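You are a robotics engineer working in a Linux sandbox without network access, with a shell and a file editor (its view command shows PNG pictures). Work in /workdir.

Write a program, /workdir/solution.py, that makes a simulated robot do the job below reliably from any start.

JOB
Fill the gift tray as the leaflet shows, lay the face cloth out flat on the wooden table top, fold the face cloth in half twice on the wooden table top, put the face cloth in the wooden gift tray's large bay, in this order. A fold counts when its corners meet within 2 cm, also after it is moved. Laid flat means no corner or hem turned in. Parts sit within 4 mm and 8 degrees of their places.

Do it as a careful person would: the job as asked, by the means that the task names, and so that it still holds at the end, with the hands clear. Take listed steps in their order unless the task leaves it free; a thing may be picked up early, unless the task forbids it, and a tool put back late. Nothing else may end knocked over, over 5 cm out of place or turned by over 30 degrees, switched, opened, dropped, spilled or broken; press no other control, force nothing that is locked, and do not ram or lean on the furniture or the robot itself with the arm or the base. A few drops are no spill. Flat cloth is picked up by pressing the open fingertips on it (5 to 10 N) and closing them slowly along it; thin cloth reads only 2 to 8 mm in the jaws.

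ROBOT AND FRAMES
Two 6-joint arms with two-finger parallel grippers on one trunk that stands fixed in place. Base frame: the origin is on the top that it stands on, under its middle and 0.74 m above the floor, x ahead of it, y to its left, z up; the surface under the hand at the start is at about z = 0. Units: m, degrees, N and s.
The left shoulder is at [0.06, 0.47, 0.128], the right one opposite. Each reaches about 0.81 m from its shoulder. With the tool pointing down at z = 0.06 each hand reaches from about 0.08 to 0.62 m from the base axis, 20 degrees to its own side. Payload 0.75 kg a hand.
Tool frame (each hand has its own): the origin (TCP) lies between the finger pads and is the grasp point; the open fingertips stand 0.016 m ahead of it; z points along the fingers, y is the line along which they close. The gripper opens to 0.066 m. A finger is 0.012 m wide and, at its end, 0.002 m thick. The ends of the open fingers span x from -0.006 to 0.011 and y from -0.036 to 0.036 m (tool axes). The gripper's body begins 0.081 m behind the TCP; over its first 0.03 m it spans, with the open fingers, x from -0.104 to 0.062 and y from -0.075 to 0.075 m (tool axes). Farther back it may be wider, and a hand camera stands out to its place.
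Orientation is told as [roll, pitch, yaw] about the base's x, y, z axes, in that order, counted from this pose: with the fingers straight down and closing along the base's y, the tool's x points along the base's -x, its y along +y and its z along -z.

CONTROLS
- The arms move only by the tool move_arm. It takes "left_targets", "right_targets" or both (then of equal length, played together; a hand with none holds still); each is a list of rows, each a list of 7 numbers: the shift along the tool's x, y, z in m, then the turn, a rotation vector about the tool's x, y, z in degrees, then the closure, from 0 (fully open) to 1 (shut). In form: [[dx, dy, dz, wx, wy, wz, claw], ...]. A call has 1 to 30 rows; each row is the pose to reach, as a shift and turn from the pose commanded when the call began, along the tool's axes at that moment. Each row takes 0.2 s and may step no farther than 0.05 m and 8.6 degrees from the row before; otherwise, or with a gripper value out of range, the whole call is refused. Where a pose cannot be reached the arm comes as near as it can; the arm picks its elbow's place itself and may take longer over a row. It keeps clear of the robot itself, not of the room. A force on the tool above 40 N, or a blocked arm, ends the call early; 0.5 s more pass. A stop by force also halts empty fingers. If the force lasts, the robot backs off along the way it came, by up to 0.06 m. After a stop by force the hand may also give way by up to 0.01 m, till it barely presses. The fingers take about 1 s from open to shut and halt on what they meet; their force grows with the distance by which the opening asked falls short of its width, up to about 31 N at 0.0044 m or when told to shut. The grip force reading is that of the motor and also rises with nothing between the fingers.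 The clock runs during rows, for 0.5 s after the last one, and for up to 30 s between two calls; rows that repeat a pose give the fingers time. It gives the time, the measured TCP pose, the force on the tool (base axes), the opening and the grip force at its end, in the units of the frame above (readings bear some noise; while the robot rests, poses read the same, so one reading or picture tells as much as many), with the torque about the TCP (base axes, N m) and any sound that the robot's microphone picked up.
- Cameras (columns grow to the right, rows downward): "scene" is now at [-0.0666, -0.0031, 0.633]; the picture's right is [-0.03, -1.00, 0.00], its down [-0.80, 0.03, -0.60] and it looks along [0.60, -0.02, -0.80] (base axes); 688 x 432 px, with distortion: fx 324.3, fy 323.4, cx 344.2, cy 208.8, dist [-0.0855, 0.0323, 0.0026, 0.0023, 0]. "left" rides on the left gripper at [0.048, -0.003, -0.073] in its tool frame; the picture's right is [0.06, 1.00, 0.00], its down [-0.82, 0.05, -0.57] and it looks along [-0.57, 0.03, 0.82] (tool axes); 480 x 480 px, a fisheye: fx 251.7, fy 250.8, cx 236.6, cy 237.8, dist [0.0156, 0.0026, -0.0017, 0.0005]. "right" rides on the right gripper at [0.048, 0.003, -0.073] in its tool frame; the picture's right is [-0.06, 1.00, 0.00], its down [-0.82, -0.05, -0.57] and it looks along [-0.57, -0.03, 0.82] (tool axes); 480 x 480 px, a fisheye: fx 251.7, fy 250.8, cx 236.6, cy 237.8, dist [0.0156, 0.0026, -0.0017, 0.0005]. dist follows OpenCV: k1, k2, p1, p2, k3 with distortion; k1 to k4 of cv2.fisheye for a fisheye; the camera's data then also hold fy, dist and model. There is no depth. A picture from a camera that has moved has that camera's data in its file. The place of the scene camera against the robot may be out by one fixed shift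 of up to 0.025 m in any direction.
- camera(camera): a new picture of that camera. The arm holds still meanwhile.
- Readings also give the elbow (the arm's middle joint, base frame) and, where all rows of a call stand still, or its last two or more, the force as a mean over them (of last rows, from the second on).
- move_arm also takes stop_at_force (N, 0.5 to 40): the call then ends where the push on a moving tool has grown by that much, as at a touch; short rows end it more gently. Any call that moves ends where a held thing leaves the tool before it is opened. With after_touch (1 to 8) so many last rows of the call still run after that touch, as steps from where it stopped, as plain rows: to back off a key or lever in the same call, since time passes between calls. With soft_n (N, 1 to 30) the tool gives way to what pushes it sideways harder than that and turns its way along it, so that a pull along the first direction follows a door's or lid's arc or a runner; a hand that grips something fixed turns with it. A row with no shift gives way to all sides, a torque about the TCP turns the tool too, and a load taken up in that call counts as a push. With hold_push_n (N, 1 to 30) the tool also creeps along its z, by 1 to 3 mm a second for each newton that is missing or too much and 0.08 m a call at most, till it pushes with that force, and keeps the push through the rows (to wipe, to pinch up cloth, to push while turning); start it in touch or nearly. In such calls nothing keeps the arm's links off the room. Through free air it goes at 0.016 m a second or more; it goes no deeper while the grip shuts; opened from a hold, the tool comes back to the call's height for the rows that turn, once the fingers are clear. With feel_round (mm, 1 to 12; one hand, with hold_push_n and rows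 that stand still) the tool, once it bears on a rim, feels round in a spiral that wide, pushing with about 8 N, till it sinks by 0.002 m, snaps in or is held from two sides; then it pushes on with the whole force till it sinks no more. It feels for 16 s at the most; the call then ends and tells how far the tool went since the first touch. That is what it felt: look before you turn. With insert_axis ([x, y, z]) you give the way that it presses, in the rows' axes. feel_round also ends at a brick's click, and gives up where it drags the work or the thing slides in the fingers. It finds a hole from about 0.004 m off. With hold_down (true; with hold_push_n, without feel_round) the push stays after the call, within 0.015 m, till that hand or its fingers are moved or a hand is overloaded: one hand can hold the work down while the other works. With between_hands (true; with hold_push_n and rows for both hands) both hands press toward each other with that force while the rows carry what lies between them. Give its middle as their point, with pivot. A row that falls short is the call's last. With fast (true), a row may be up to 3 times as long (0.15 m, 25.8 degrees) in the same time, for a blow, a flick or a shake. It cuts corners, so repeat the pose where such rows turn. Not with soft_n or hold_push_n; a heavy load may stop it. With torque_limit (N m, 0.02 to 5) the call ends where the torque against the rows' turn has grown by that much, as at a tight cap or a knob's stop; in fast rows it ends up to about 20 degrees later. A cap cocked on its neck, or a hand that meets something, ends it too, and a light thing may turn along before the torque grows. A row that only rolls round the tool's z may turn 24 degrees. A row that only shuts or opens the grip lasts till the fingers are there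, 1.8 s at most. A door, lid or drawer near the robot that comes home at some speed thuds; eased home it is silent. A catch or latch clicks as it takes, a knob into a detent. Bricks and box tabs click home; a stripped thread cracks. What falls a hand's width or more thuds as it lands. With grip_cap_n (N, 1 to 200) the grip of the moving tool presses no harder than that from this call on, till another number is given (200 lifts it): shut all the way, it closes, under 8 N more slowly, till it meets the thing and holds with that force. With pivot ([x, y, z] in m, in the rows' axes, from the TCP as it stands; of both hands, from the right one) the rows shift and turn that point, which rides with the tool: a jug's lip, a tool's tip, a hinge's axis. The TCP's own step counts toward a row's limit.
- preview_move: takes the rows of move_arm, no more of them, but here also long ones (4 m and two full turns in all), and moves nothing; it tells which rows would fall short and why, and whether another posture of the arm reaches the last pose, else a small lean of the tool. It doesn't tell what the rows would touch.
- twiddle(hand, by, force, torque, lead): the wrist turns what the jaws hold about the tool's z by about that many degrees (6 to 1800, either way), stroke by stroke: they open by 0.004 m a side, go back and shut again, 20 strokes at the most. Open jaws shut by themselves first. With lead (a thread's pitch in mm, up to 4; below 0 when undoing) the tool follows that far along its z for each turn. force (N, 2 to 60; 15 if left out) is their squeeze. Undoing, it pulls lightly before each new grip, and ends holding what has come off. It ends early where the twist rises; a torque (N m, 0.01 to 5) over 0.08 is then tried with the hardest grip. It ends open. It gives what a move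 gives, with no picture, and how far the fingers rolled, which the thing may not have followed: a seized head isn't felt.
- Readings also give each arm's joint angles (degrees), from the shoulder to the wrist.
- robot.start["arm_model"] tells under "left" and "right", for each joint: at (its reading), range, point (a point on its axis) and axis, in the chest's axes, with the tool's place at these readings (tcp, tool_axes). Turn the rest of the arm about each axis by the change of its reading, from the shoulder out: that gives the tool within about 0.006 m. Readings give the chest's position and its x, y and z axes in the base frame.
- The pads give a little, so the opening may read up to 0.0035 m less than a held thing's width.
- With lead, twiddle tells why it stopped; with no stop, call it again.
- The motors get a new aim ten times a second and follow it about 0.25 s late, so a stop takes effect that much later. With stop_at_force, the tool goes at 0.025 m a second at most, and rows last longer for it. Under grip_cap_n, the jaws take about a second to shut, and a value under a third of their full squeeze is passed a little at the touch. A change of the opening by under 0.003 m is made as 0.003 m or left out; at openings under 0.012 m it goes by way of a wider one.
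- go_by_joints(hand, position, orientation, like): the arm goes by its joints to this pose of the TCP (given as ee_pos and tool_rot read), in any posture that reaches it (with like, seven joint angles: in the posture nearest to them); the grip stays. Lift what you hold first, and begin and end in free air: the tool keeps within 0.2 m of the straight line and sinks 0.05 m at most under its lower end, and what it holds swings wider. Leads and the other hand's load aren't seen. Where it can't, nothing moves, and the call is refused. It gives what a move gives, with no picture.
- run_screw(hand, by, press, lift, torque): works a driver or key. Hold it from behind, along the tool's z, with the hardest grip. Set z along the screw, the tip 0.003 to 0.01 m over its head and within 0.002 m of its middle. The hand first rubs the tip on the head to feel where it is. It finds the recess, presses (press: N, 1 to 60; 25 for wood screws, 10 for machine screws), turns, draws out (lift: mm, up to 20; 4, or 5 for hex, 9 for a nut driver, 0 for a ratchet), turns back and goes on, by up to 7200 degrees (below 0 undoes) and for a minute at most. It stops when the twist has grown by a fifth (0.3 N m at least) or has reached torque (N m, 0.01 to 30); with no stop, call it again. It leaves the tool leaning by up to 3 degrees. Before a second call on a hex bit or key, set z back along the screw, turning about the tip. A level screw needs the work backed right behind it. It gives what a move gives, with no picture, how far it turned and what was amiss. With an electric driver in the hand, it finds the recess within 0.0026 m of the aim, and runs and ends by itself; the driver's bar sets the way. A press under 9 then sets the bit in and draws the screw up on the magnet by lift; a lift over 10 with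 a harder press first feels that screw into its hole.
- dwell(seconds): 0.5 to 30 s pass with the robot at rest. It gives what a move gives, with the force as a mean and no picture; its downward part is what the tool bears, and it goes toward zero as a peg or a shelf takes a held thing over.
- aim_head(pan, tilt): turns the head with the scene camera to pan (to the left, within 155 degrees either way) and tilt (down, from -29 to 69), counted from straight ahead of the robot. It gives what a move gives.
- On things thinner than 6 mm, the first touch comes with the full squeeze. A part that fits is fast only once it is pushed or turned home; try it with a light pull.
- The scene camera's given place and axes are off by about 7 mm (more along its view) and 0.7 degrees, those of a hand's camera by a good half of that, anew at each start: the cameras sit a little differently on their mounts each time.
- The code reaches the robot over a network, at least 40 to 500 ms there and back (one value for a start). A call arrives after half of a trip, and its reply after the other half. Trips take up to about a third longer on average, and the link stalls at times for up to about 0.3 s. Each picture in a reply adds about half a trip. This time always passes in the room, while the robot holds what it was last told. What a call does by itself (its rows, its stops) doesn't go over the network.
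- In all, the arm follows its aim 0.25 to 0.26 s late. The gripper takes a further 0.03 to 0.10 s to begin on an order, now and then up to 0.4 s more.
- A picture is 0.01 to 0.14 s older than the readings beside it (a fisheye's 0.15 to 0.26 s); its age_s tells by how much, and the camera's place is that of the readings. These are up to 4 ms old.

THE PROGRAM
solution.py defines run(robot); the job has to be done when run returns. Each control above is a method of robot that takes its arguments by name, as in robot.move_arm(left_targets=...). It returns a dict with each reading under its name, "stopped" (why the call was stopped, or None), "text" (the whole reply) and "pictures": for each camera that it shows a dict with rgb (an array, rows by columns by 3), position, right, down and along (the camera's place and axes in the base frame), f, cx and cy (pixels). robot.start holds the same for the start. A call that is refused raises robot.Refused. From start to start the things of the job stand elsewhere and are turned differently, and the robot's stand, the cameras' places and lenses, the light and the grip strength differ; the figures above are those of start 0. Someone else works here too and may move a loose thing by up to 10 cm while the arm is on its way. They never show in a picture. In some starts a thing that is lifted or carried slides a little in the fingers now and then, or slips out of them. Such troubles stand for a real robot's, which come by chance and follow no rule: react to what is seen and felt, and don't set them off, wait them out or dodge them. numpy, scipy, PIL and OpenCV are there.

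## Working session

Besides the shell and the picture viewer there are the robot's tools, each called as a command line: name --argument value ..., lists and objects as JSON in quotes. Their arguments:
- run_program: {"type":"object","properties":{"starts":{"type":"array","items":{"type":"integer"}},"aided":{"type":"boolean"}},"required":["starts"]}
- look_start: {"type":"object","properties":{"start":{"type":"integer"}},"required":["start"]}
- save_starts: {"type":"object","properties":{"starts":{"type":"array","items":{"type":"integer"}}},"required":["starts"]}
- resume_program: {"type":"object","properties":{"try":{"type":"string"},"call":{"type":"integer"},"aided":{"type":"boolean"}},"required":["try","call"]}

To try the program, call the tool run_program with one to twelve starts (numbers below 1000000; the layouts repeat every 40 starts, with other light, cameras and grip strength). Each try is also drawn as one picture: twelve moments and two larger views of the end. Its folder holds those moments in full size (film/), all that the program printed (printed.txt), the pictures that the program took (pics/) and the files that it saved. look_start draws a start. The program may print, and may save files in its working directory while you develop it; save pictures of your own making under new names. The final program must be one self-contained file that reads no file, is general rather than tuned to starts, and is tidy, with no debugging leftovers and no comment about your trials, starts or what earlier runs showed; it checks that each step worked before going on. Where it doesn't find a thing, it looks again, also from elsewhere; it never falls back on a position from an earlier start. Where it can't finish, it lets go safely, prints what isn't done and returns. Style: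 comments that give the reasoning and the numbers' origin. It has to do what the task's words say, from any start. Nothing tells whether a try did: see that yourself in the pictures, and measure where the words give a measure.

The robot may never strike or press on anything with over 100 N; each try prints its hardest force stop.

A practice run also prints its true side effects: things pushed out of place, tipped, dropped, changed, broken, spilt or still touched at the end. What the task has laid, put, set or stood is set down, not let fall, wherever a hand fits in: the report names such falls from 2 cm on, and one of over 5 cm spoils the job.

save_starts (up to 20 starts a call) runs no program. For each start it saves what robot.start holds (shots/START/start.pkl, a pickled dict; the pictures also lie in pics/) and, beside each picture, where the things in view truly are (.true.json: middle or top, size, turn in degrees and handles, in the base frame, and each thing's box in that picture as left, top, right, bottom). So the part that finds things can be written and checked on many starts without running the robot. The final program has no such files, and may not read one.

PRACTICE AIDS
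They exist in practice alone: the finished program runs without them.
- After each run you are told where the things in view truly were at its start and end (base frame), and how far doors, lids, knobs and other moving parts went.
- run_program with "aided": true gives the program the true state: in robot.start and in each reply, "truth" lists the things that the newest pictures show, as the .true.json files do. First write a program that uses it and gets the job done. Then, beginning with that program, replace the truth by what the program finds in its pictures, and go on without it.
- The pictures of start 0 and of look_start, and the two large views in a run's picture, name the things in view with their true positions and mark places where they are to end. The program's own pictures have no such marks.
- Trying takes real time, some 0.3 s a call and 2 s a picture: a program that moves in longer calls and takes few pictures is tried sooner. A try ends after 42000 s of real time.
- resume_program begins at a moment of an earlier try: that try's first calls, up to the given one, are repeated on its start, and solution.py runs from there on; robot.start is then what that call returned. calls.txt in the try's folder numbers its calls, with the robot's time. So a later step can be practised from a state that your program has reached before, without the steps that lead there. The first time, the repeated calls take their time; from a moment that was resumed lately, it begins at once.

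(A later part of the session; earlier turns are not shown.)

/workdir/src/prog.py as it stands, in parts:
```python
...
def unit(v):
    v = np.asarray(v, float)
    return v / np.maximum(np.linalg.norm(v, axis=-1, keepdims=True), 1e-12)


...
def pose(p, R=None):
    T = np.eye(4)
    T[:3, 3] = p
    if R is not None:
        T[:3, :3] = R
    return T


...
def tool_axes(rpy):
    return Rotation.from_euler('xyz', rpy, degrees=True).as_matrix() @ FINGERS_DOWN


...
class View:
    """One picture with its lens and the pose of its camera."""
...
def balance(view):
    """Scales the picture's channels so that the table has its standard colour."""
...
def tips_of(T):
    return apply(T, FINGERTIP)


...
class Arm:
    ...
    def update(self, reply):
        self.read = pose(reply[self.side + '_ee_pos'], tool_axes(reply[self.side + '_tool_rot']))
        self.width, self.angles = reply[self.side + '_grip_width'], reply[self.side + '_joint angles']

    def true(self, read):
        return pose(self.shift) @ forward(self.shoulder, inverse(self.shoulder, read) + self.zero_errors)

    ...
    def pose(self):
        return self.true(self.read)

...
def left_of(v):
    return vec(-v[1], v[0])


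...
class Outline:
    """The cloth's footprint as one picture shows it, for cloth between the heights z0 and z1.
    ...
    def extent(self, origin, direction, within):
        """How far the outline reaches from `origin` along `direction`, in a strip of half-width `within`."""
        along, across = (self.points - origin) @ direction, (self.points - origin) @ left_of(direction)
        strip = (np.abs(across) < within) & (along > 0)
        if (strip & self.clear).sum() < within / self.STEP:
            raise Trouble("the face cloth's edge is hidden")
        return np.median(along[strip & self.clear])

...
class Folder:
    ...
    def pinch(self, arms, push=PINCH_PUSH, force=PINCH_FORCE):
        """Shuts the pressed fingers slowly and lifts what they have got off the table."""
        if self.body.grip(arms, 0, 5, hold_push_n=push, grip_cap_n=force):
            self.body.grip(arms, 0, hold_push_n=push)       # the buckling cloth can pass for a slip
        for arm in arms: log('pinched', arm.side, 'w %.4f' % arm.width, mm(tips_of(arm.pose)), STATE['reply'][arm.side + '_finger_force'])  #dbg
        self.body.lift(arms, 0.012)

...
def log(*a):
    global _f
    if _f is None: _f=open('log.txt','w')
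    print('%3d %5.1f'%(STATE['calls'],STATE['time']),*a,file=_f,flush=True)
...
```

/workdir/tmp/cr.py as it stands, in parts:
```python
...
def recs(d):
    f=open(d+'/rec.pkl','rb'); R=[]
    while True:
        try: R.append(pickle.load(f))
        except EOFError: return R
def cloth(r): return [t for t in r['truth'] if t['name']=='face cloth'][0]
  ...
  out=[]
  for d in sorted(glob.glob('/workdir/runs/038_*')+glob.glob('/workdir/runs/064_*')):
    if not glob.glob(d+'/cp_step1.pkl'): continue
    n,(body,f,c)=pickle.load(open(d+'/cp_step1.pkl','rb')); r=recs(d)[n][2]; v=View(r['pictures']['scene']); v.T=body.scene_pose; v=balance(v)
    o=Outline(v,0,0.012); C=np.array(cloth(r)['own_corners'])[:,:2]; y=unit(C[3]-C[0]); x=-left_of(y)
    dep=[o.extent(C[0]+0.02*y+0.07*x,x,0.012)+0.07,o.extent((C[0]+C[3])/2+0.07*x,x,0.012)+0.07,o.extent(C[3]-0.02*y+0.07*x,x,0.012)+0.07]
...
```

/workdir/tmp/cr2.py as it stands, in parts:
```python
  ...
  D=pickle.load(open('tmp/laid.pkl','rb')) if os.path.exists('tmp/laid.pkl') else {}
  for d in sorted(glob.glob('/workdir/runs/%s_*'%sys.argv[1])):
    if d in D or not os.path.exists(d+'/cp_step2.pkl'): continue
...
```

View /workdir/tmp/m.png

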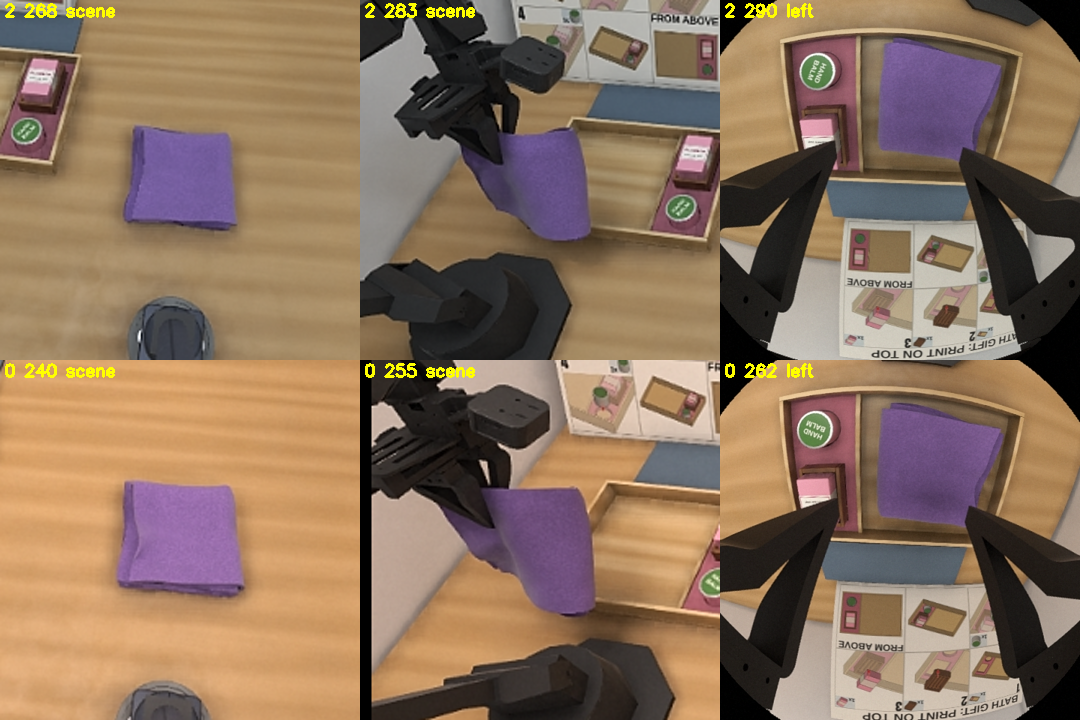

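```bash
cd /workdir && for r in runs/064_* runs/065_* runs/066_*; do echo -n "${r#runs/} "; grep -h "fold1 held" $r/log.txt | tail -2 | sed 's/.*held //' | tr '\n' ' '; grep -h "fold2 held" $r/log.txt | tail -1| sed 's/.*held //' | tr '\n' ' '; echo; done; python3 tmp/fs.py 064 | cut -c1-150; grep -h "REL hang" runs/06[456]_*/log.txt | awk '{print $(NF-7),$(NF-6),$(NF-5)}' | tr '\n' ' '
```

```text
064_start1 [-26.5 27.1] end err [-0.6 0.8 -1.1] [25.2 32.3] end err [-0.0 1.3 0.2] [-1.7 -55.9] end [242.0 29.2] end err [-0.5 -1.8 -2.0] 
064_start10 
064_start14 
064_start17 [-23.6 31.1] end err [-0.5 -0.8 -1.0] [23.2 31.5] end err [-0.4 1.2 -0.1] [3.2 -56.1] end [250.6 15.2] end err [-0.0 0.4 0.9] 
064_start22 [-23.7 33.6] end err [-0.1 0.2 -0.0] [23.8 32.6] end err [-0.7 -0.9 -1.5] [-0.8 -55.7] end [246.5 25.1] end err [-0.8 0.7 -0.3] 
064_start28 
064_start31 [-25.0 32.4] end err [0.1 0.4 -1.4] [24.4 30.8] end err [-0.4 -0.7 -2.4] [5.5 -59.2] end [243.1 16.9] end err [-0.7 1.6 -0.5] 
064_start35 [-23.6 31.3] end err [0.0 -1.3 -0.4] [24.5 30.6] end err [0.7 -1.0 -0.8] [12.4 -58.3] end [259.2 31.3] end err [-1.3 -0.9 -2.7] 
064_start5 [-23.3 32.6] end err [-0.7 0.0 -0.6] [25.5 29.8] end err [0.1 1.3 0.4] [2.4 -56.6] end [252.0 19.9] end err [-0.5 -0.7 -2.1] 
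064_start8 [-23.2 31.6] end err [-0.9 -1.6 0.4] [24.8 29.7] end err [-0.6 0.3 -0.9] [1.5 -57.0] end [253.5 15.3] end err [0.3 -0.1 0.0] 
065_start10 [-25.6 32.0] end err [-0.8 -0.2 -0.5] [24.7 31.9] end err [-0.6 0.5 -1.0] [2.0 -56.4] end [231.8 17.0] end err [-0.2 1.4 -0.3] 
065_start11 [-23.3 32.4] end err [-0.5 1.1 -0.8] [24.0 31.0] end err [-0.0 0.0 -0.5] [3.4 -58.2] end [239.9 16.8] end err [-0.7 0.2 0.3] 
065_start13 [-24.6 32.8] end err [1.2 1.7 -0.8] [24.1 32.1] end err [-0.5 -0.7 -1.2] [-1.4 -57.6] end [228.9 14.1] end err [-1.6 0.0 -0.6] 
065_start14 [-26.5 30.7] end err [-0.4 0.5 -1.6] [22.2 34.2] end err [-0.1 0.3 -1.1] [5.7 -57.5] end [238.3 17.9] end err [-0.7 0.5 -0.0] 
065_start15 [-25.0 31.3] end err [0.2 0.4 -0.6] [23.2 31.1] end err [0.4 -0.1 -0.9] [3.4 -58.0] end [241.8 19.5] end err [-0.6 1.5 1.5] 
065_start16 [-24.7 31.5] end err [-0.6 -0.4 0.0] [22.4 34.0] end err [-0.5 0.3 -0.1] [4.4 -58.7] end [244.0 22.8] end err [-1.2 0.7 -0.8] 
065_start18 [-21.5 34.8] end err [0.2 0.4 0.1] [23.5 32.6] end err [-0.7 1.0 -0.7] [3.3 -61.0] end [239.6 18.0] end err [-1.0 0.4 -0.3] 
065_start19 [-24.5 29.8] end err [-0.7 -0.8 -2.0] [25.1 29.6] end err [0.5 -0.5 -0.9] [0.2 -58.6] end [238.8 14.9] end err [-0.5 1.3 0.2] 
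065_start26 [-25.4 31.2] end err [-1.1 -0.1 -0.4] [23.0 33.0] end err [-2.0 0.4 0.2] [2.0 -58.6] end [223.1 8.8] end err [-1.9 -0.6 -0.8] 
065_start28 [-24.4 32.1] end err [0.4 -1.2 -0.9] [21.7 35.2] end err [-1.4 0.5 -0.3] [6.2 -59.4] end [228.1 13.2] end err [-0.1 1.0 0.5] 
065_start6 [-24.4 33.2] end err [-1.5 -0.0 -1.1] [25.2 33.1] end err [-0.1 0.8 -0.5] [4.6 -60.3] end [235.6 21.4] end err [-1.0 0.0 -1.5] 
065_start9 [-22.5 33.9] end err [-0.4 -0.5 -0.8] [23.8 32.9] end err [1.2 0.1 -0.0] [-1.5 -56.8] end [231.3 19.0] end err [-1.5 1.3 -1.4] 
066_start0 [-27.7 30.2] end err [-0.8 -0.2 -0.1] [26.0 30.9] end err [-0.1 0.3 0.4] [-1.2 -56.7] end [234.5 16.6] end err [-0.7 0.2 -1.2] 
066_start11 [-26.9 31.5] end err [-0.9 -0.5 -0.1] [24.0 32.3] end err [-0.5 0.8 -0.2] [-4.2 -59.1] end [234.3 16.3] end err [-0.6 0.2 -0.3] 
066_start12 [-24.9 31.6] end err [-0.4 0.4 -0.9] [24.2 32.9] end err [-0.4 0.1 -1.1] [0.7 -60.2] end [231.2 21.2] end err [-1.7 -0.2 0.1] 
066_start14 [-26.3 32.7] end err [-0.7 0.3 -0.2] [25.2 30.0] end err [-0.1 0.3 -0.2] [0.1 -61.2] end [232.6 18.6] end err [-0.2 -0.5 0.4] 
066_start2 [-25.9 30.8] end err [-1.3 0.5 -0.3] [24.8 32.6] end err [0.9 -1.5 -0.7] [-0.2 -59.5] end [229.7 16.0] end err [1.2 0.5 1.4] 
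066_start20 [-26.1 31.4] end err [-1.4 -1.3 -0.1] [24.9 30.5] end err [-1.1 0.6 -0.7] [-3.5 -58.4] end [241.4 20.5] end err [-0.6 -0.7 -2.0] 
066_start21 
066_start23 [-26.3 31.8] end err [-1.4 -0.8 -0.5] [23.2 33.0] end err [-1.3 0.5 -0.6] [-1.7 -58.9] end [233.7 16.8] end err [-0.6 1.0 -0.3] 
066_start24 
066_start3 [-24.4 34.6] end err [-0.9 -0.6 0.1] [25.1 30.7] end err [-1.1 -0.3 0.2] [-0.2 -60.3] end [232.4 23.8] end err [-0.9 0.2 -2.2] 
066_start35 [-25.8 32.5] end err [-1.6 -1.3 0.8] [22.8 34.4] end err [-0.1 0.5 0.9] 
066_start7 [-25.5 33.3] end err [-1.1 -0.4 -0.1] [25.5 30.6] end err [0.1 0.4 -0.7] [0.8 -60.0] end [233.2 19.5] end err [0.1 0.9 1.2] 
064/1    F1 w(  5,  5) L( -6,  9) R( -2, 12) drift( -1, -4) | F2 w( 12) c0(  7, -5) c1(  1,  0) c2( -6, 10) max 20 | ST w( 17) d0( 21, -2) d2( 22, -2)
064/10     the left hand cannot reach [0.44 0.05 0  the left hand cannot reach [0.44 0.05 0  the lef
064/17   F1 w(  5,  5) L(  0,  8) R(-13, 15) drift( -1,  1) | F2 w(  8) c0( 14, 12) c1(  9, 21) c2( -2,  8) max 23 | ST w( 20) d0( -0, -1) d2(  1,  3)
064/22   F1 w(  5,  5) L(  7,  8) R( -3, 15) drift( -1,  4) | F2 w( 13) c0( 15, -0) c1( 15, 10) c2(  4,  9) max 17 | ST w( 17) d0( -3,  0) d2(  6,  2)
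064/31   F1 w(  5,  9) L(  1, 11) R( -2, 13) drift( -2,  1) | F2 w(  8) c0(  7,  9) c1(  8, 19) c2( -1, 11) max 20 | ST w( 17) d0( -6, -8) d2(  4, -2)
064/35   F1 w(  5, 11) L(  4, 11) R( -0, 14) drift( -2,  1) | F2 w( 14) c0( 14,  2) c1( 12, 11) c2(  1, 11) max 16 | ST w( 20) d0(  3,  2) d2(  6,  2)
064/5    F1 w(  5,  5) L(  4,  6) R(  9,  9) drift(  1, -6) | F2 w( 13) c0( 12,  0) c1( 21, 15) c2(  3,  6) max 26 | ST w( 16) d0( -1, -2) d2(  2, -0)
064/8    F1 w(  6,  6) L(  3,  5) R(-10, 17) drift(  0,  1) | F2 w( 14) c0( 15, -8) c1(  7,  3) c2(  0,  6) max 21 | ST w( 19) d0(  7,  7) d2(  3,  2)
f1L (  2,  8)+-(  4,  2) f1R ( -3, 14)+-(  7,  2) e2 ( 12,  1)+-(  3,  7) c1 ( 10, 11)+-(  6,  7) st (  3, -0)+-(  8,  4) end ( 20, 21)+-(  3,  4)
[230.0 549.0 75.0] [206.0 567.0 90.0] [205.0 566.0 92.0] [208.0 561.0 94.0] [225.0 374.0 88.0] [210.0 563.0 96.0] [213.0 518.0 98.0] [218.0 555.0 93.0] [209.0 534.0 97.0] [211.0 568.0 95.0] [208.0 563.0 95.0] [218.0 572.0 98.0] [212.0 560.0 95.0] [201.0 568.0 101.0] [200.0 551.0 96.0] [218.0 460.0 95.0] [214.0 556.0 96.0] [205.0 569.0 95.0] [194.0 562.0 91.0] [232.0 575.0 104.0] [213.0 544.0 115.0] [221.0 563.0 92.0] [215.0 555.0 90.0] [227.0 457.0 96.0] [217.0 536.0 97.0] [233.0 555.0 96.0] [224.0 558.0 92.0] [230.0 575.0 95.0] grep: runs/064_start14/log.txt: No such file or directory
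grep: runs/064_start14/log.txt: No such file or directory
grep: runs/064_start28/log.txt: No such file or directory
grep: runs/064_start28/log.txt: No such file or directory
```

```bash
cd /workdir && grep -n "TROUBLE" -B14 runs/066_start35/log.txt | head -24 | cut -c1-210; ls runs/066_start35/k*right*.jpg | tail -3
```

```text
239-208 259.6 REL step1 [[2, -298, 0], [16, -293, 15], [-3, 5, 14]] [168.0 91.0 3.0] max 303 top 0.024 0.52
240-208 259.6 CHECKPOINT step1
241-209 262.7    r 11 aim [245.4 -181.0 86.0] err [-2.3 -1.2 -0.5](-0.1 0.2 -0.7) w 0.0489 
242-211 263.8   see right area 0.0155 c0[1.0 0.2] c1[139.8 10.5] | true [[170, -207, 3], [184, -202, 18], [165, 96, 17], [168, 91, 3]] 0.52
243-211 263.8   end [243.7 -195.0]
244-212 265.1    r 2 aim [246.5 -173.0 42.0] err [-1.4 -0.9 0.9](-0.8 0.2 0.3) w 0.0489 
245-213 265.9    r 1 aim [246.5 -173.0 42.0] err [-1.4 1.0 -1.3](0.3 0.1 0.0) w 0.0489 
246-214 266.7    r 1 aim [246.5 -173.0 42.0] err [0.2 0.7 -1.0](0.3 -0.2 0.1) w 0.0489 
247-215 268.4    r 3 aim [246.5 -173.0 26.0] err [1.6 -0.2 -2.4](-0.1 0.1 -0.4) w 0.0474 
248-216 270.1 landed right [2.2 0.9 6.5] [-0.4, -1.4, 10.8]
249-217 273.3 pinched right w 0.0087 [244.9 -167.8 6.4] 16.0
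250-218 274.1    r rejoin aim [247.8 -168.1 34.4] err [0.4 -0.4 -4.8](-0.4 0.4 0.0) w 0.0081 
251-219 276.2    r 7 aim [245.6 -62.3 106.0] err [1.2 -2.6 -7.6](-0.5 -0.2 -0.1) w 0.0081 
252-221 277.3   see right area 0.0174 c3[144.8 35.0] | true [[183, -99, 83], [195, -97, 91], [165, 76, 17], [167, 71, 3]] 0.31
253:221 277.3 TROUBLE the face cloth's edge is hidden
runs/066_start35/k194_right.jpg
runs/066_start35/k211_right.jpg
runs/066_start35/k221_right.jpg
```

```bash
cd /workdir && python3 - <<'E'
import cv2,numpy as np,glob
fs=['runs/066_start35/k221_right.jpg']+[sorted(glob.glob('runs/066_start%d/k*_right.jpg'%s))[-1] for s in (0,7)]
cv2.imwrite('tmp/m.png',np.hstack([cv2.imread(f)[80:440,80:440] for f in fs]))
E
diff <(grep -A1 "^OVER" tmp/src_065/h_cloth.py) <(grep -A1 "^OVER" src/h_cloth.py)
```

```text
1c1
< OVER = 0.028
---
> OVER = 0.036
```

View /workdir/tmp/m.png

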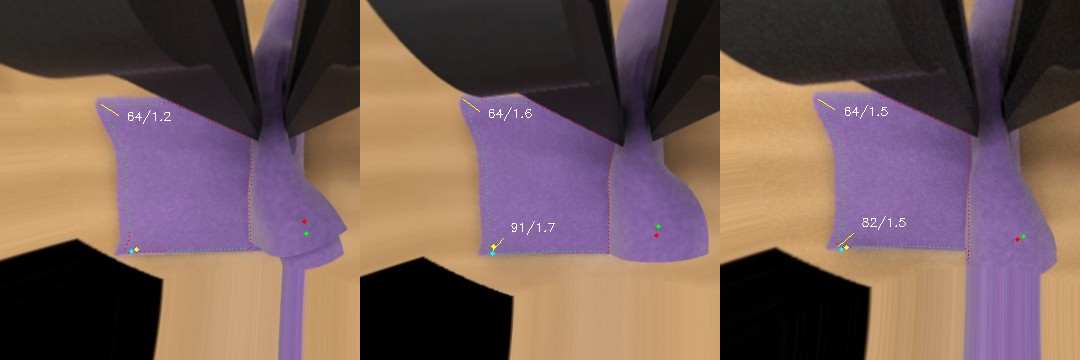

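```bash
cd /workdir && python3 - <<'E'
import cv2,numpy as np,glob,re
ims=[]
for r in ['065_start26','065_start28','064_start17','065_start10','065_start6','066_start20','066_start35','064_start5']:
    fs=sorted(glob.glob('runs/%s/k*_right.jpg'%r)); im=cv2.imread(fs[-2])[130:390,130:390].copy(); cv2.putText(im,r,(3,14),0,.5,(0,0,0),1); ims.append(im)
    L=open('runs/%s/log.txt'%r).read().split('\n'); i=[k for k,l in enumerate(L) if 'REL step0' in l][-1]
    print(r); 
    for l in L[i:]:
        if 'REL ' in l or 'landed right' in l or 'pinched right' in l or 'corner right' in l: print('  ',l[10:120])
        if 'REL step1' in l: break
cv2.imwrite('tmp/m.png',np.vstack([np.hstack(ims[:4]),np.hstack(ims[4:])]))
E
```

```text
065_start26
   REL step0 [[8, -298, 0], [306, -281, 0], [286, 15, 0]] [153.0 83.0 3.0] max 419 top 0.016 0.99
   corner right [452.3 -195.0] from guess [0.4 -4.1] 83 0.9
   landed right [1.4 1.1 3.4] [0.3, 1.3, 12.5]
   pinched right w 0.0056 [436.4 -171.1 3.0] 10.5
   corner right [172.7 -218.8] from guess [13.4 -9.2] 81 0.7
   REL laid1 [[18, -301, 0], [61, -282, 12], [38, 10, 11]] [156.0 76.0 3.0] max 312 top 0.025 0.48
   REL step1 [[15, -301, 0], [2, -289, 11], [0, 6, 14]] [157.0 76.0 3.0] max 307 top 0.025 0.52
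065_start28
   REL step0 [[10, -297, 0], [309, -275, 0], [284, 20, 0]] [142.0 85.0 3.0] max 419 top 0.012 0.97
   corner right [455.1 -191.7] from guess [-0.8 -4.2] 83 0.8
   landed right [-0.6 -0.4 4.1] [-5.1, -3.3, 9.9]
   pinched right w 0.0054 [439.9 -166.2 3.9] 9.7
   corner right [178.5 -221.6] from guess [16.2 -14.0] 77 0.7
   REL laid1 [[28, -302, 1], [66, -280, 7], [35, 10, 9]] [144.0 78.0 3.0] max 312 top 0.027 0.49
   REL step1 [[29, -299, 0], [19, -284, 15], [1, 10, 14]] [146.0 79.0 3.0] max 310 top 0.023 0.51
064_start17
   REL step0 [[1, -297, 0], [294, -300, 0], [298, 0, 0]] [161.0 87.0 3.0] max 420 top 0.008 1.0
   corner right [454.1 -212.4] from guess [-4.6 -6.2] 85 0.8
   landed right [2.5 1.2 3.5] [0.8, -0.4, 11.2]
   pinched right w 0.0052 [443.8 -183.9 3.4] 10.1
   corner right [177.6 -216.4] from guess [10.9 -15.7] 77 1.0
   REL laid1 [[2, -302, 0], [36, -282, 8], [39, 9, 10]] [179.0 83.0 3.0] max 313 top 0.026 0.48
   REL step1 [[4, -301, 0], [-9, -286, 13], [0, 8, 14]] [178.0 80.0 3.0] max 309 top 0.025 0.53
065_start10
   REL step0 [[3, -295, 0], [297, -299, 0], [295, 2, 0]] [138.0 86.0 3.0] max 421 top 0.009 1.0
   corner right [445.1 -209.2] from guess [-4.6 -5.6] 84 0.9
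   landed right [2.3 2.7 4.5] [0.6, 0.0, 11.8]
   pinched right w 0.0103 [430.4 -182.0 4.3] 10.2
   corner right [163.1 -213.2] from guess [8.2 -14.3] 76 1.2
   REL laid1 [[6, -303, 0], [41, -290, 12], [39, 5, 11]] [150.0 87.0 3.0] max 310 top 0.026 0.49
   REL step1 [[9, -300, 0], [8, -288, 14], [3, 7, 16]] [146.0 84.0 3.0] max 307 top 0.024 0.51
065_start6
   REL step0 [[9, -294, 1], [303, -288, 0], [298, 14, 0]] [141.0 85.0 3.0] max 422 top 0.01 1.0
   corner right [443.8 -205.9] from guess [-5.5 -7.0] 85 0.9
   landed right [0.8 3.2 3.7] [-0.8, -2.4, 11.0]
   pinched right w 0.0056 [429.4 -177.0 3.4] 9.5
   corner right [165.1 -214.0] from guess [8.6 -11.2] 80 1.2
   REL laid1 [[19, -296, 0], [44, -280, 22], [41, 8, 11]] [153.0 86.0 3.0] max 305 top 0.025 0.5
   REL step1 [[20, -294, 0], [28, -293, 14], [5, 4, 16]] [153.0 87.0 3.0] max 298 top 0.023 0.52
066_start20
   REL step0 [[-9, -297, 0], [285, -307, 0], [300, -7, 0]] [158.0 92.0 3.0] max 424 top 0.01 1.0
   corner right [442.3 -213.2] from guess [-2.2 -6.2] 85 0.9
   landed right [4.0 2.7 6.9] [-1.0, -1.3, 10.9]
   pinched right w 0.0053 [430.6 -184.8 6.6] 11.3
   corner right [161.8 -206.1] from guess [10.5 -8.2] 80 1.1
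   REL laid1 [[-17, -291, 0], [7, -281, 19], [29, 7, 9]] [182.0 91.0 3.0] max 302 top 0.028 0.48
   REL step1 [[-20, -292, 0], [-8, -294, 12], [-9, 5, 13]] [185.0 90.0 3.0] max 299 top 0.025 0.5
066_start35
   REL step0 [[3, -297, 0], [300, -295, 0], [297, 5, 0]] [147.0 89.0 3.0] max 421 top 0.009 1.0
   corner right [445.4 -203.8] from guess [-2.1 -5.9] 83 1.0
   landed right [-0.6 0.8 4.3] [-3.7, -2.7, 11.0]
   pinched right w 0.0078 [430.7 -177.8 4.0] 9.9
   corner right [165.3 -209.6] from guess [12.4 -9.1] 80 0.8
   REL laid1 [[7, -300, 0], [33, -283, 20], [35, 10, 9]] [165.0 86.0 3.0] max 311 top 0.025 0.5
   REL step1 [[2, -298, 0], [16, -293, 15], [-3, 5, 14]] [168.0 91.0 3.0] max 303 top 0.024 0.52
064_start5
   REL step0 [[5, -296, 0], [293, -295, 0], [300, 6, 0]] [164.0 85.0 3.0] max 422 top 0.008 1.0
   corner right [451.4 -207.5] from guess [-5.0 -6.3] 84 1.0
   landed right [4.2 3.4 3.7] [0.9, 0.2, 11.8]
   pinched right w 0.0048 [439.9 -179.0 3.6] 10.6
   corner right [172.3 -212.9] from guess [5.2 -9.9] 78 1.5
   REL laid1 [[4, -300, 0], [34, -280, 22], [39, 9, 11]] [179.0 88.0 3.0] max 311 top 0.028 0.5
   REL step1 [[-3, -300, 0], [6, -291, 17], [4, 6, 15]] [180.0 89.0 3.0] max 306 top 0.023 0.51
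```

View /workdir/tmp/m.png

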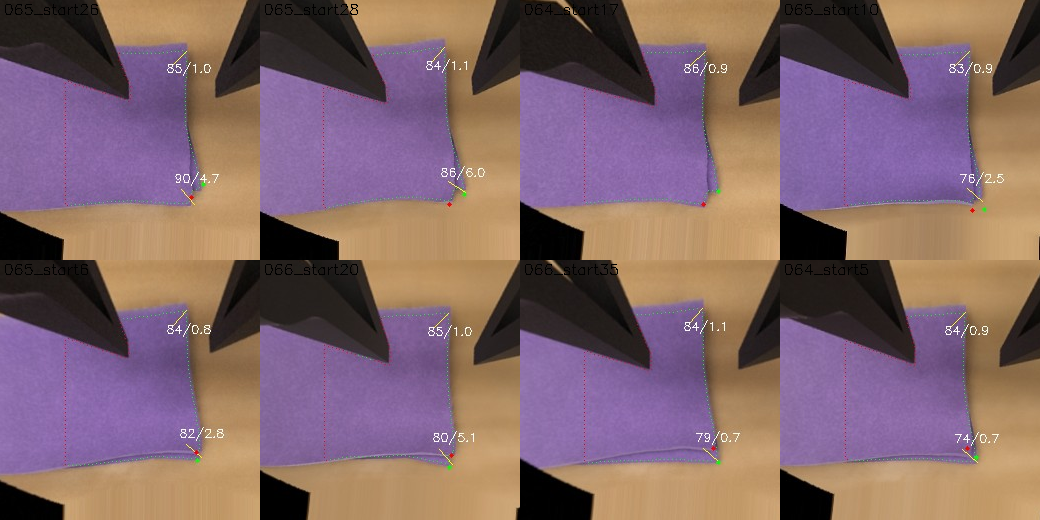

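```bash
cd /workdir && cat tmp/cr.py | head -20; cat > tmp/hem.py <<'E'
import sys; sys.path.insert(0,'/workdir/tmp')
from cr import *
side=sys.argv[1]; ims=[]
for run in sys.argv[2:]:
    d='/workdir/runs/'+run; R=recs(d)
    L=open(d+'/log.txt').read().split('\n'); i=[k for k,l in enumerate(L) if 'REL laid1' in l][-1]
    n=[int(l.split()[0]) for l in L[:i] if 'corner '+side in l][-1]
    r=R[n][2]; v=balance(View(r['pictures'][side])); C=np.array(cloth(r)['own_corners'])
    T=pose(r[side+'_ee_pos'],tool_axes(r[side+'_tool_rot'])); c=C[1 if side=='right' else 2]
    im=np.clip(v.rgb,0,255).astype(np.uint8)[:,:,::-1]; im=cv2.resize(im[90:330,130:370][::-1,::-1],(260,260)).copy()
    cv2.putText(im,run[:3]+'/'+run[9:]+' w%.1f '%(1000*r[side+'_grip_width'])+str((1000*(c-tips_of(T))).round().astype(int)),(3,14),0,.45,(0,255,255),1); ims.append(im)
while len(ims)%4: ims.append(ims[0]*0)
cv2.imwrite('/workdir/tmp/m.png',np.vstack([np.hstack(ims[i:i+4]) for i in range(0,len(ims),4)]))
E
python3 tmp/hem.py right 065_start26 065_start28 064_start17 065_start19 065_start10 065_start11 065_start13 065_start18 065_start6 066_start20 066_start35 064_start5
```

```text
import sys,glob,pickle,re,ast
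sys.path.insert(0,'/workdir/src'); sys.dont_write_bytecode=True
import prog; from prog import *
prog.log=lambda *a:None
def recs(d):
    f=open(d+'/rec.pkl','rb'); R=[]
    while True:
        try: R.append(pickle.load(f))
        except EOFError: return R
def cloth(r): return [t for t in r['truth'] if t['name']=='face cloth'][0]
if __name__=='__main__':
  out=[]
  for d in sorted(glob.glob('/workdir/runs/038_*')+glob.glob('/workdir/runs/064_*')):
    if not glob.glob(d+'/cp_step1.pkl'): continue
    n,(body,f,c)=pickle.load(open(d+'/cp_step1.pkl','rb')); r=recs(d)[n][2]; v=View(r['pictures']['scene']); v.T=body.scene_pose; v=balance(v)
    o=Outline(v,0,0.012); C=np.array(cloth(r)['own_corners'])[:,:2]; y=unit(C[3]-C[0]); x=-left_of(y)
    dep=[o.extent(C[0]+0.02*y+0.07*x,x,0.012)+0.07,o.extent((C[0]+C[3])/2+0.07*x,x,0.012)+0.07,o.extent(C[3]-0.02*y+0.07*x,x,0.012)+0.07]
    n0,(b0,f0,c0)=pickle.load(open(d+'/cp_step0.pkl','rb')); F=np.array(cloth(recs(d)[n0][2])['own_corners'])[:,:2]
    sides=[np.linalg.norm(F[i]-F[(i+1)%4]) for i in range(4)]; y0=unit(F[3]-F[0]); 
    row=[(C[1]-C[0])@x,(C[2]-C[3])@x,*dep,*sides,(F[1]-F[0])@y0,(F[2]-F[3])@y0]; out.append(row); print(d[-11:],(np.array(row)*1000).round().astype(int))Traceback (most recent call last):
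  File "/workdir/tmp/hem.py", line 9, in <module>
    T=pose(r[side+'_ee_pos'],tool_axes(r[side+'_tool_rot'])); c=C[1 if side=='right' else 2]
           ~^^^^^^^^^^^^^^^^
KeyError: 'right_ee_pos'
```

View /workdir/tmp/m.png

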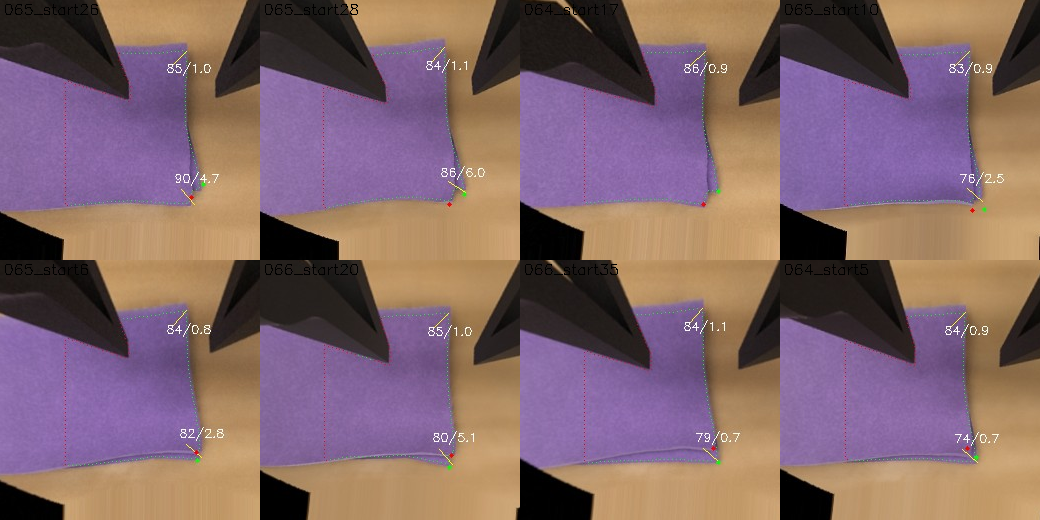

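```bash
cd /workdir && sed -i "s/    T=pose(r\[side/    r=[x[2] for x in R[:n] if side+'_ee_pos' in x[2]][-1]; T=pose(r[side/" tmp/hem.py && python3 tmp/hem.py right 065_start26 065_start28 064_start17 065_start19 065_start10 065_start11 065_start13 065_start18 065_start6 066_start20 066_start35 064_start5
```

```text
(no output)
```

View /workdir/tmp/m.png

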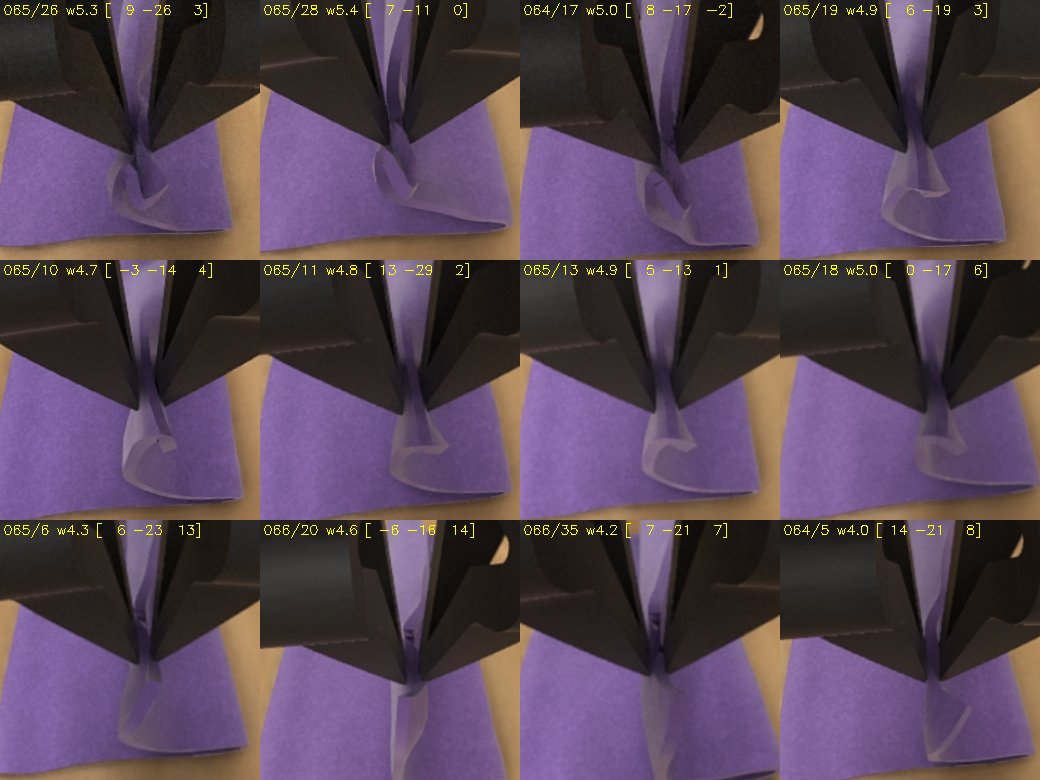

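```bash
cd /workdir && cat > tmp/hem2.py <<'E'
import sys; sys.path.insert(0,'/workdir/tmp')
from cr import *
A={'left':[],'right':[]}; ims=[]
for d in sorted(sum([glob.glob('/workdir/runs/%s_*'%r) for r in sys.argv[1:]],[])):
    if not glob.glob(d+'/cp_step1.pkl'): continue
    R=recs(d); n1,(body,f,c)=pickle.load(open(d+'/cp_step1.pkl','rb')); C=np.array(cloth(R[n1][2])['own_corners'])[:,:2]; y=unit(C[3]-C[0]); x=-left_of(y)
    L=open(d+'/log.txt').read().split('\n'); i=[k for k,l in enumerate(L) if 'REL laid1' in l][-1]; n=int(L[i].split()[0]); o=d.split('/')[-1].replace('_start','/').ljust(7)
    for arm,k,e,sg in ((body.left,n-2,(C[2]-C[3])@x,1),(body.right,n-1,(C[1]-C[0])@x,-1)):
        s=arm.side; near=np.array([float(t) for t in [l for l in L[:i] if 'corner '+s in l][-1].split('[')[1].split(']')[0].split()])/1000
        v=View(R[k][2]['pictures'][s]); v.read=v.told@np.linalg.inv(arm.told_mount); v.tool=arm.true(v.read); v.T=v.tool@arm.mount; v=balance(v)
        r=[q[2] for q in R[:k] if s+'_ee_pos' in q[2]][-1]; tips=tips_of(v.tool)[:2]
        try:
            ol=Outline(v,0,0.018,tips+0.1*x,0.1); D=ol.extent(tips+0.05*x+sg*0.005*y,x,0.012)+0.05
        except Trouble as t: D=np.nan
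        h=(tips-near)@x; row=[e,h,D,r[s+'_grip_width'],r[s+'_finger_force']/1000]; A[s].append(row); o+=' | e %3.0f hem %3.0f D %5.1f pred %5.1f w %.1f F %4.1f'%(1000*e,1000*(h-e),1000*D,300-1000*(2*D+h),1000*row[3],1000*row[4])
        if len(ims)<4: ims.append(cv2.resize(np.clip(v.rgb,0,255).astype(np.uint8)[::-1,::-1,::-1],(280,280)))
    print(o)
for s,a in A.items():
    a=np.array(a)*1000; a=a[~np.isnan(a).any(1)]; hem=a[:,1]-a[:,0]
    for name,X in (('const',[]),('pred',[2*a[:,2]+a[:,1]]),('w',[a[:,3]]),('w,F',[a[:,3],a[:,4]])):
        M=np.column_stack([np.ones(len(a))]+X); c=np.linalg.lstsq(M,hem,rcond=None)[0]; print(s,len(a),name,c.round(2),'sd %.1f'%np.std(hem-M@c))
cv2.imwrite('/workdir/tmp/m.png',np.hstack(ims))
E
python3 tmp/hem2.py 064 065 066
```

```text
Traceback (most recent call last):
  File "/workdir/tmp/hem2.py", line 10, in <module>
    v=View(R[k][2]['pictures'][s]); v.read=v.told@np.linalg.inv(arm.told_mount); v.tool=arm.true(v.read); v.T=v.tool@arm.mount; v=balance(v)
           ~~~~~~~~~~~~~~~~~~~^^^
KeyError: 'left'
```

View /workdir/tmp/m.png

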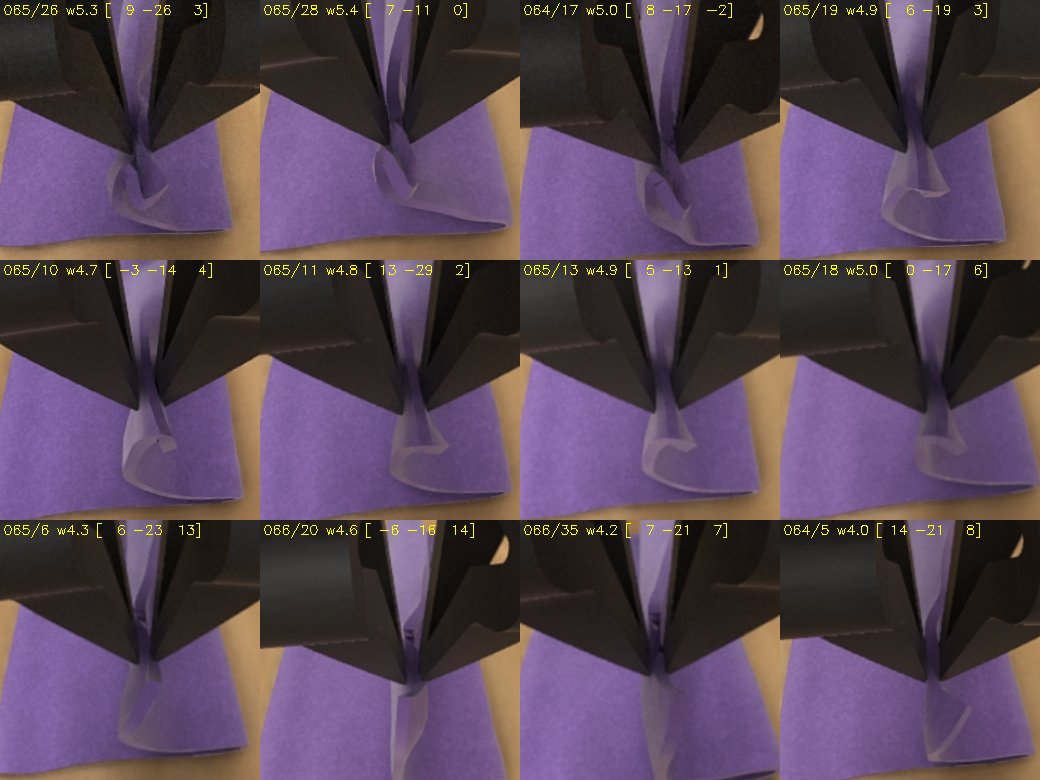

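```bash
cd /workdir && sed -i "s/        v=View(R\[k\]/        k=max(j for j in range(n) if R[j][0]=='camera' and R[j][1]['camera']==s); v=View(R[k]/" tmp/hem2.py && python3 tmp/hem2.py 064 065 066
```

```text
064/1   | e  -6 hem 104 D  57.4 pred  86.8 w 5.0 F 11.1 | e  -2 hem 104 D  55.3 pred  88.0 w 4.7 F 11.1
064/17  | e   0 hem  95 D  61.8 pred  81.6 w 5.2 F  8.2 | e -13 hem 108 D  51.9 pred 101.4 w 5.0 F  9.4
064/22  | e   7 hem  94 D  59.8 pred  80.1 w 5.1 F  9.9 | e  -3 hem 106 D  52.9 pred  90.5 w 4.6 F  9.7
064/31  | e   1 hem 103 D  62.4 pred  70.5 w 4.7 F 11.5 | e  -2 hem 101 D  54.8 pred  90.8 w 5.1 F  8.2
064/35  | e   4 hem  96 D  61.0 pred  78.1 w 5.1 F 10.3 | e  -0 hem  97 D  61.9 pred  79.6 w 11.1 F 10.0
064/5   | e   4 hem  98 D  62.3 pred  73.9 w 5.0 F 10.0 | e   9 hem  90 D  59.5 pred  82.1 w 4.0 F  8.0
064/8   | e   3 hem  93 D  60.1 pred  83.9 w 4.7 F 11.4 | e -10 hem 109 D   nan pred   nan w 4.3 F 11.9
065/10  | e   3 hem  28 D 107.7 pred  53.3 w 5.0 F 10.6 | e  -1 hem  33 D 111.8 pred  44.1 w 4.7 F 12.6
065/11  | e   6 hem  26 D 109.1 pred  49.9 w 5.2 F  8.4 | e   0 hem  31 D  91.8 pred  84.7 w 4.8 F 10.6
065/13  | e   3 hem  31 D 107.2 pred  51.4 w 4.9 F  9.0 | e   0 hem  31 D  91.6 pred  86.0 w 4.9 F 10.9
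065/14  | e   6 hem  24 D  89.6 pred  91.6 w 4.7 F 11.4 | e  -3 hem  39 D 111.4 pred  41.7 w 4.7 F  9.8
065/15  | e   2 hem  30 D 108.4 pred  51.3 w 5.0 F  9.7 | e   1 hem  30 D  90.7 pred  87.7 w 10.5 F 10.1
065/16  | e   5 hem  26 D 110.3 pred  48.4 w 4.8 F 11.7 | e   3 hem  31 D  90.6 pred  85.0 w 12.2 F  9.3
065/18  | e   8 hem  27 D  89.3 pred  86.6 w 5.0 F  9.7 | e  -2 hem  34 D 111.6 pred  44.3 w 5.0 F  9.2
065/19  | e  -0 hem  29 D 111.2 pred  48.7 w 4.9 F 10.8 | e  -8 hem  39 D 111.1 pred  47.2 w 4.9 F 11.4
065/26  | e   0 hem  30 D 113.9 pred  42.3 w 4.9 F 10.0 | e -12 hem  43 D  98.4 pred  73.0 w 5.3 F  9.7
065/28  | e   2 hem  31 D 112.8 pred  41.6 w 4.8 F 10.1 | e  -9 hem  42 D 101.9 pred  62.9 w 5.4 F  9.1
065/6   | e   5 hem  26 D 110.9 pred  47.2 w 4.9 F 10.1 | e   8 hem  27 D 112.9 pred  39.4 w 4.2 F 12.5
065/9   | e   7 hem  26 D 105.6 pred  55.6 w 4.7 F 12.1 | e   3 hem  32 D  92.8 pred  79.4 w 12.2 F  7.5
066/0   | e  -6 hem  33 D 110.3 pred  52.6 w 4.8 F 10.5 | e   8 hem  26 D  95.9 pred  74.2 w 4.8 F  7.8
066/11  | e  -7 hem  36 D 109.1 pred  53.3 w 4.8 F 10.6 | e  -2 hem  36 D  87.1 pred  92.3 w 3.7 F 11.6
066/12  | e  -1 hem  30 D  85.8 pred 100.3 w 4.6 F 10.2 | e  -1 hem  38 D 112.3 pred  39.1 w 5.0 F 10.3
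066/14  | e  -1 hem  30 D  91.7 pred  87.6 w 4.6 F 10.6 | e  -2 hem  35 D 102.2 pred  62.8 w 4.7 F 11.2
066/2   | e  -4 hem  31 D 113.2 pred  46.7 w 4.7 F 10.6 | e   2 hem  34 D  89.8 pred  84.0 w 4.9 F  8.3
066/20  | e  -9 hem  38 D 106.3 pred  59.0 w 4.6 F 10.5 | e  12 hem  19 D  91.2 pred  86.9 w 4.6 F 10.2
066/23  | e  -6 hem  34 D 101.6 pred  68.9 w 4.7 F 11.5 | e  -6 hem  40 D 107.0 pred  52.1 w 5.1 F  9.9
066/3   | e   3 hem  28 D  87.3 pred  94.4 w 4.6 F 12.0 | e   8 hem  25 D 116.8 pred  33.4 w 4.3 F 11.9
066/35  | e  -2 hem  31 D 112.6 pred  45.7 w 4.8 F 11.0 | e  14 hem  22 D  89.1 pred  86.0 w 4.2 F 11.5
066/7   | e  -2 hem  31 D 111.9 pred  46.9 w 4.7 F 10.7 | e  -1 hem  34 D  97.0 pred  72.8 w 4.7 F 10.8
left 29 const [46.01] sd 29.3
left 29 pred [208.07  -0.69] sd 26.4
left 29 w [-245.51   60.17] sd 27.2
left 29 w,F [-544.32   98.79   10.65] sd 26.3
right 28 const [47.31] sd 28.7
right 28 pred [187.12  -0.61] sd 26.0
right 28 w [4.706e+01 4.000e-02] sd 28.7
right 28 w,F [119.33  -1.18  -6.47] sd 27.5
```

```bash
cd /workdir; grep -h -B3 "TROUBLE the face cloth was not held" runs/06[45]_*/log.txt runs/038_*/log.txt | cut -c1-130 | head -48; grep -c STOP runs/06[456]_*/log.txt | tr '\n' ' ' | sed 's/runs\///g; s/\/log.txt//g'
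```

```text
 72 107.4    r 13 aim [200.0 -181.5 32.0] err [-0.6 -1.9 3.3](0.4 -0.4 -0.2) w 0.0027 
 73 109.0    l 3 aim [191.5 60.9 21.3] err [1.5 -0.6 2.3](0.1 0.4 0.3) w 0.0045 stopped in row 3 (right hand): the held thing left
 73 109.0    r 3 aim [193.8 -179.6 20.8] err [3.8 1.9 1.8](0.3 -0.1 -0.7) w 0.0000 stopped in row 3 (right hand): the held thing l
 73 109.0 TROUBLE the face cloth was not held
--
 46  75.8 pinched right w 0.0000 [291.1 -290.9 3.5] 8.9
 47  77.3    r rejoin aim [293.1 -293.1 31.5] err [-1.3 -0.7 -2.6](-0.1 0.4 0.1) w 0.0000 stopped (right hand): the held thing lef
 48  77.3   see pinched0 area 0.0253 c3[0.2 -4.1] c0[0.4 -4.1] | true [[262, -538, 3], [545, -552, 23], [304, -388, 9], [263, -255
 48  77.3 TROUBLE the face cloth was not held
--
 71 123.8 pinched right w 0.0000 [174.6 -179.5 12.4] 0.0
 72 125.0    l rejoin aim [254.7 24.5 30.5] err [3.5 1.1 -6.2](0.4 -0.0 1.0) w 0.0049 
 73 126.3    r rejoin aim [177.9 -176.8 41.4] err [-1.4 2.4 -0.5](0.3 -0.1 -0.5) w 0.0000 
 73 126.3 TROUBLE the face cloth was not held
--
 92 164.6 pinched right w 0.0057 [177.3 -183.2 3.9] 10.4
 93 165.8    l rejoin aim [241.8 32.9 35.9] err [-0.9 4.4 -8.3](1.8 0.3 0.0) w 0.0000 
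 94 167.0    r rejoin aim [176.9 -178.9 32.1] err [-1.3 -1.1 0.3](0.3 0.2 -0.2) w 0.0053 
 94 167.0 TROUBLE the face cloth was not held
--
 67 105.3 pinched right w 0.0002 [177.2 -179.4 7.8] 0.0
 68 106.2    l rejoin aim [243.8 36.3 30.1] err [-3.1 3.7 -9.5](1.5 0.5 -0.1) w 0.0051 
 69 107.1    r rejoin aim [176.7 -176.3 36.0] err [-0.2 -0.6 0.0](-0.0 -0.0 -0.3) w 0.0002 
 69 107.1 TROUBLE the face cloth was not held
--
 90 140.3 REL trail [[2, -270, 8], [96, -268, -220], [53, 29, -220]] [394.0 72.0 223.0] max 303 top 0.253 0.29
 91 144.6    l 13 aim [187.1 60.6 35.2] err [2.1 -0.9 3.2](-0.7 -0.2 0.2) w 0.0049 stopped in row 13 (right hand): the held thing 
 91 144.6    r 13 aim [186.2 -183.5 35.0] err [1.2 -2.1 3.0](0.5 -0.3 0.1) w 0.0002 stopped in row 13 (right hand): the held thing
 91 144.6 TROUBLE the face cloth was not held
--
 69 103.4 pinched right w 0.0000 [163.5 -174.6 7.3] 0.2
 70 105.0    l rejoin aim [244.9 34.4 32.2] err [-2.2 4.9 -6.6](1.6 0.3 -0.2) w 0.0046 
 71 105.8    r rejoin aim [163.3 -171.3 35.8] err [-0.7 -2.2 -0.3](-0.1 0.0 0.2) w 0.0000 
 71 105.8 TROUBLE the face cloth was not held
--
 46  64.9 pinched right w 0.0000 [409.0 -201.6 6.1] 21.7
 47  66.2    r rejoin aim [410.9 -203.9 34.1] err [-1.2 -1.5 -5.2](-0.6 0.7 0.1) w 0.0000 stopped (right hand): the held thing lef
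 48  66.2   see pinched0 area 0.0371 c3[5.6 3.6] | true [[461, -386, 8], [631, -491, 23], [405, -308, 9], [376, -171, 3]] 0.6
 48  66.2 TROUBLE the face cloth was not held
--
 46  71.0 pinched right w 0.0000 [332.1 -262.3 5.2] 4.5
 47  72.4    r rejoin aim [334.6 -264.0 33.1] err [-1.2 -1.0 -4.4](-0.6 0.7 0.2) w 0.0000 stopped (right hand): the held thing lef
 48  72.4   see pinched0 area 0.0184 c3[-1.3 -0.7] | true [[438, -418, 8], [632, -468, 23], [362, -360, 9], [292, -241, 3]] 0.61
 48  72.4 TROUBLE the face cloth was not held
064_start1:0 064_start10:0 064_start17:0 064_start22:0 064_start31:0 064_start35:0 064_start5:0 064_start8:0 065_start10:0 065_start11:0 065_start13:0 065_start14:0 065_start15:0 065_start16:0 065_start18:0 065_start19:0 065_start26:0 065_start28:0 065_start6:0 065_start9:0 066_start0:0 066_start11:0 066_start12:0 066_start14:0 066_start2:0 066_start20:0 066_start21:0 066_start23:0 066_start24:0 066_start3:0 066_start35:0 066_start7:0 
```

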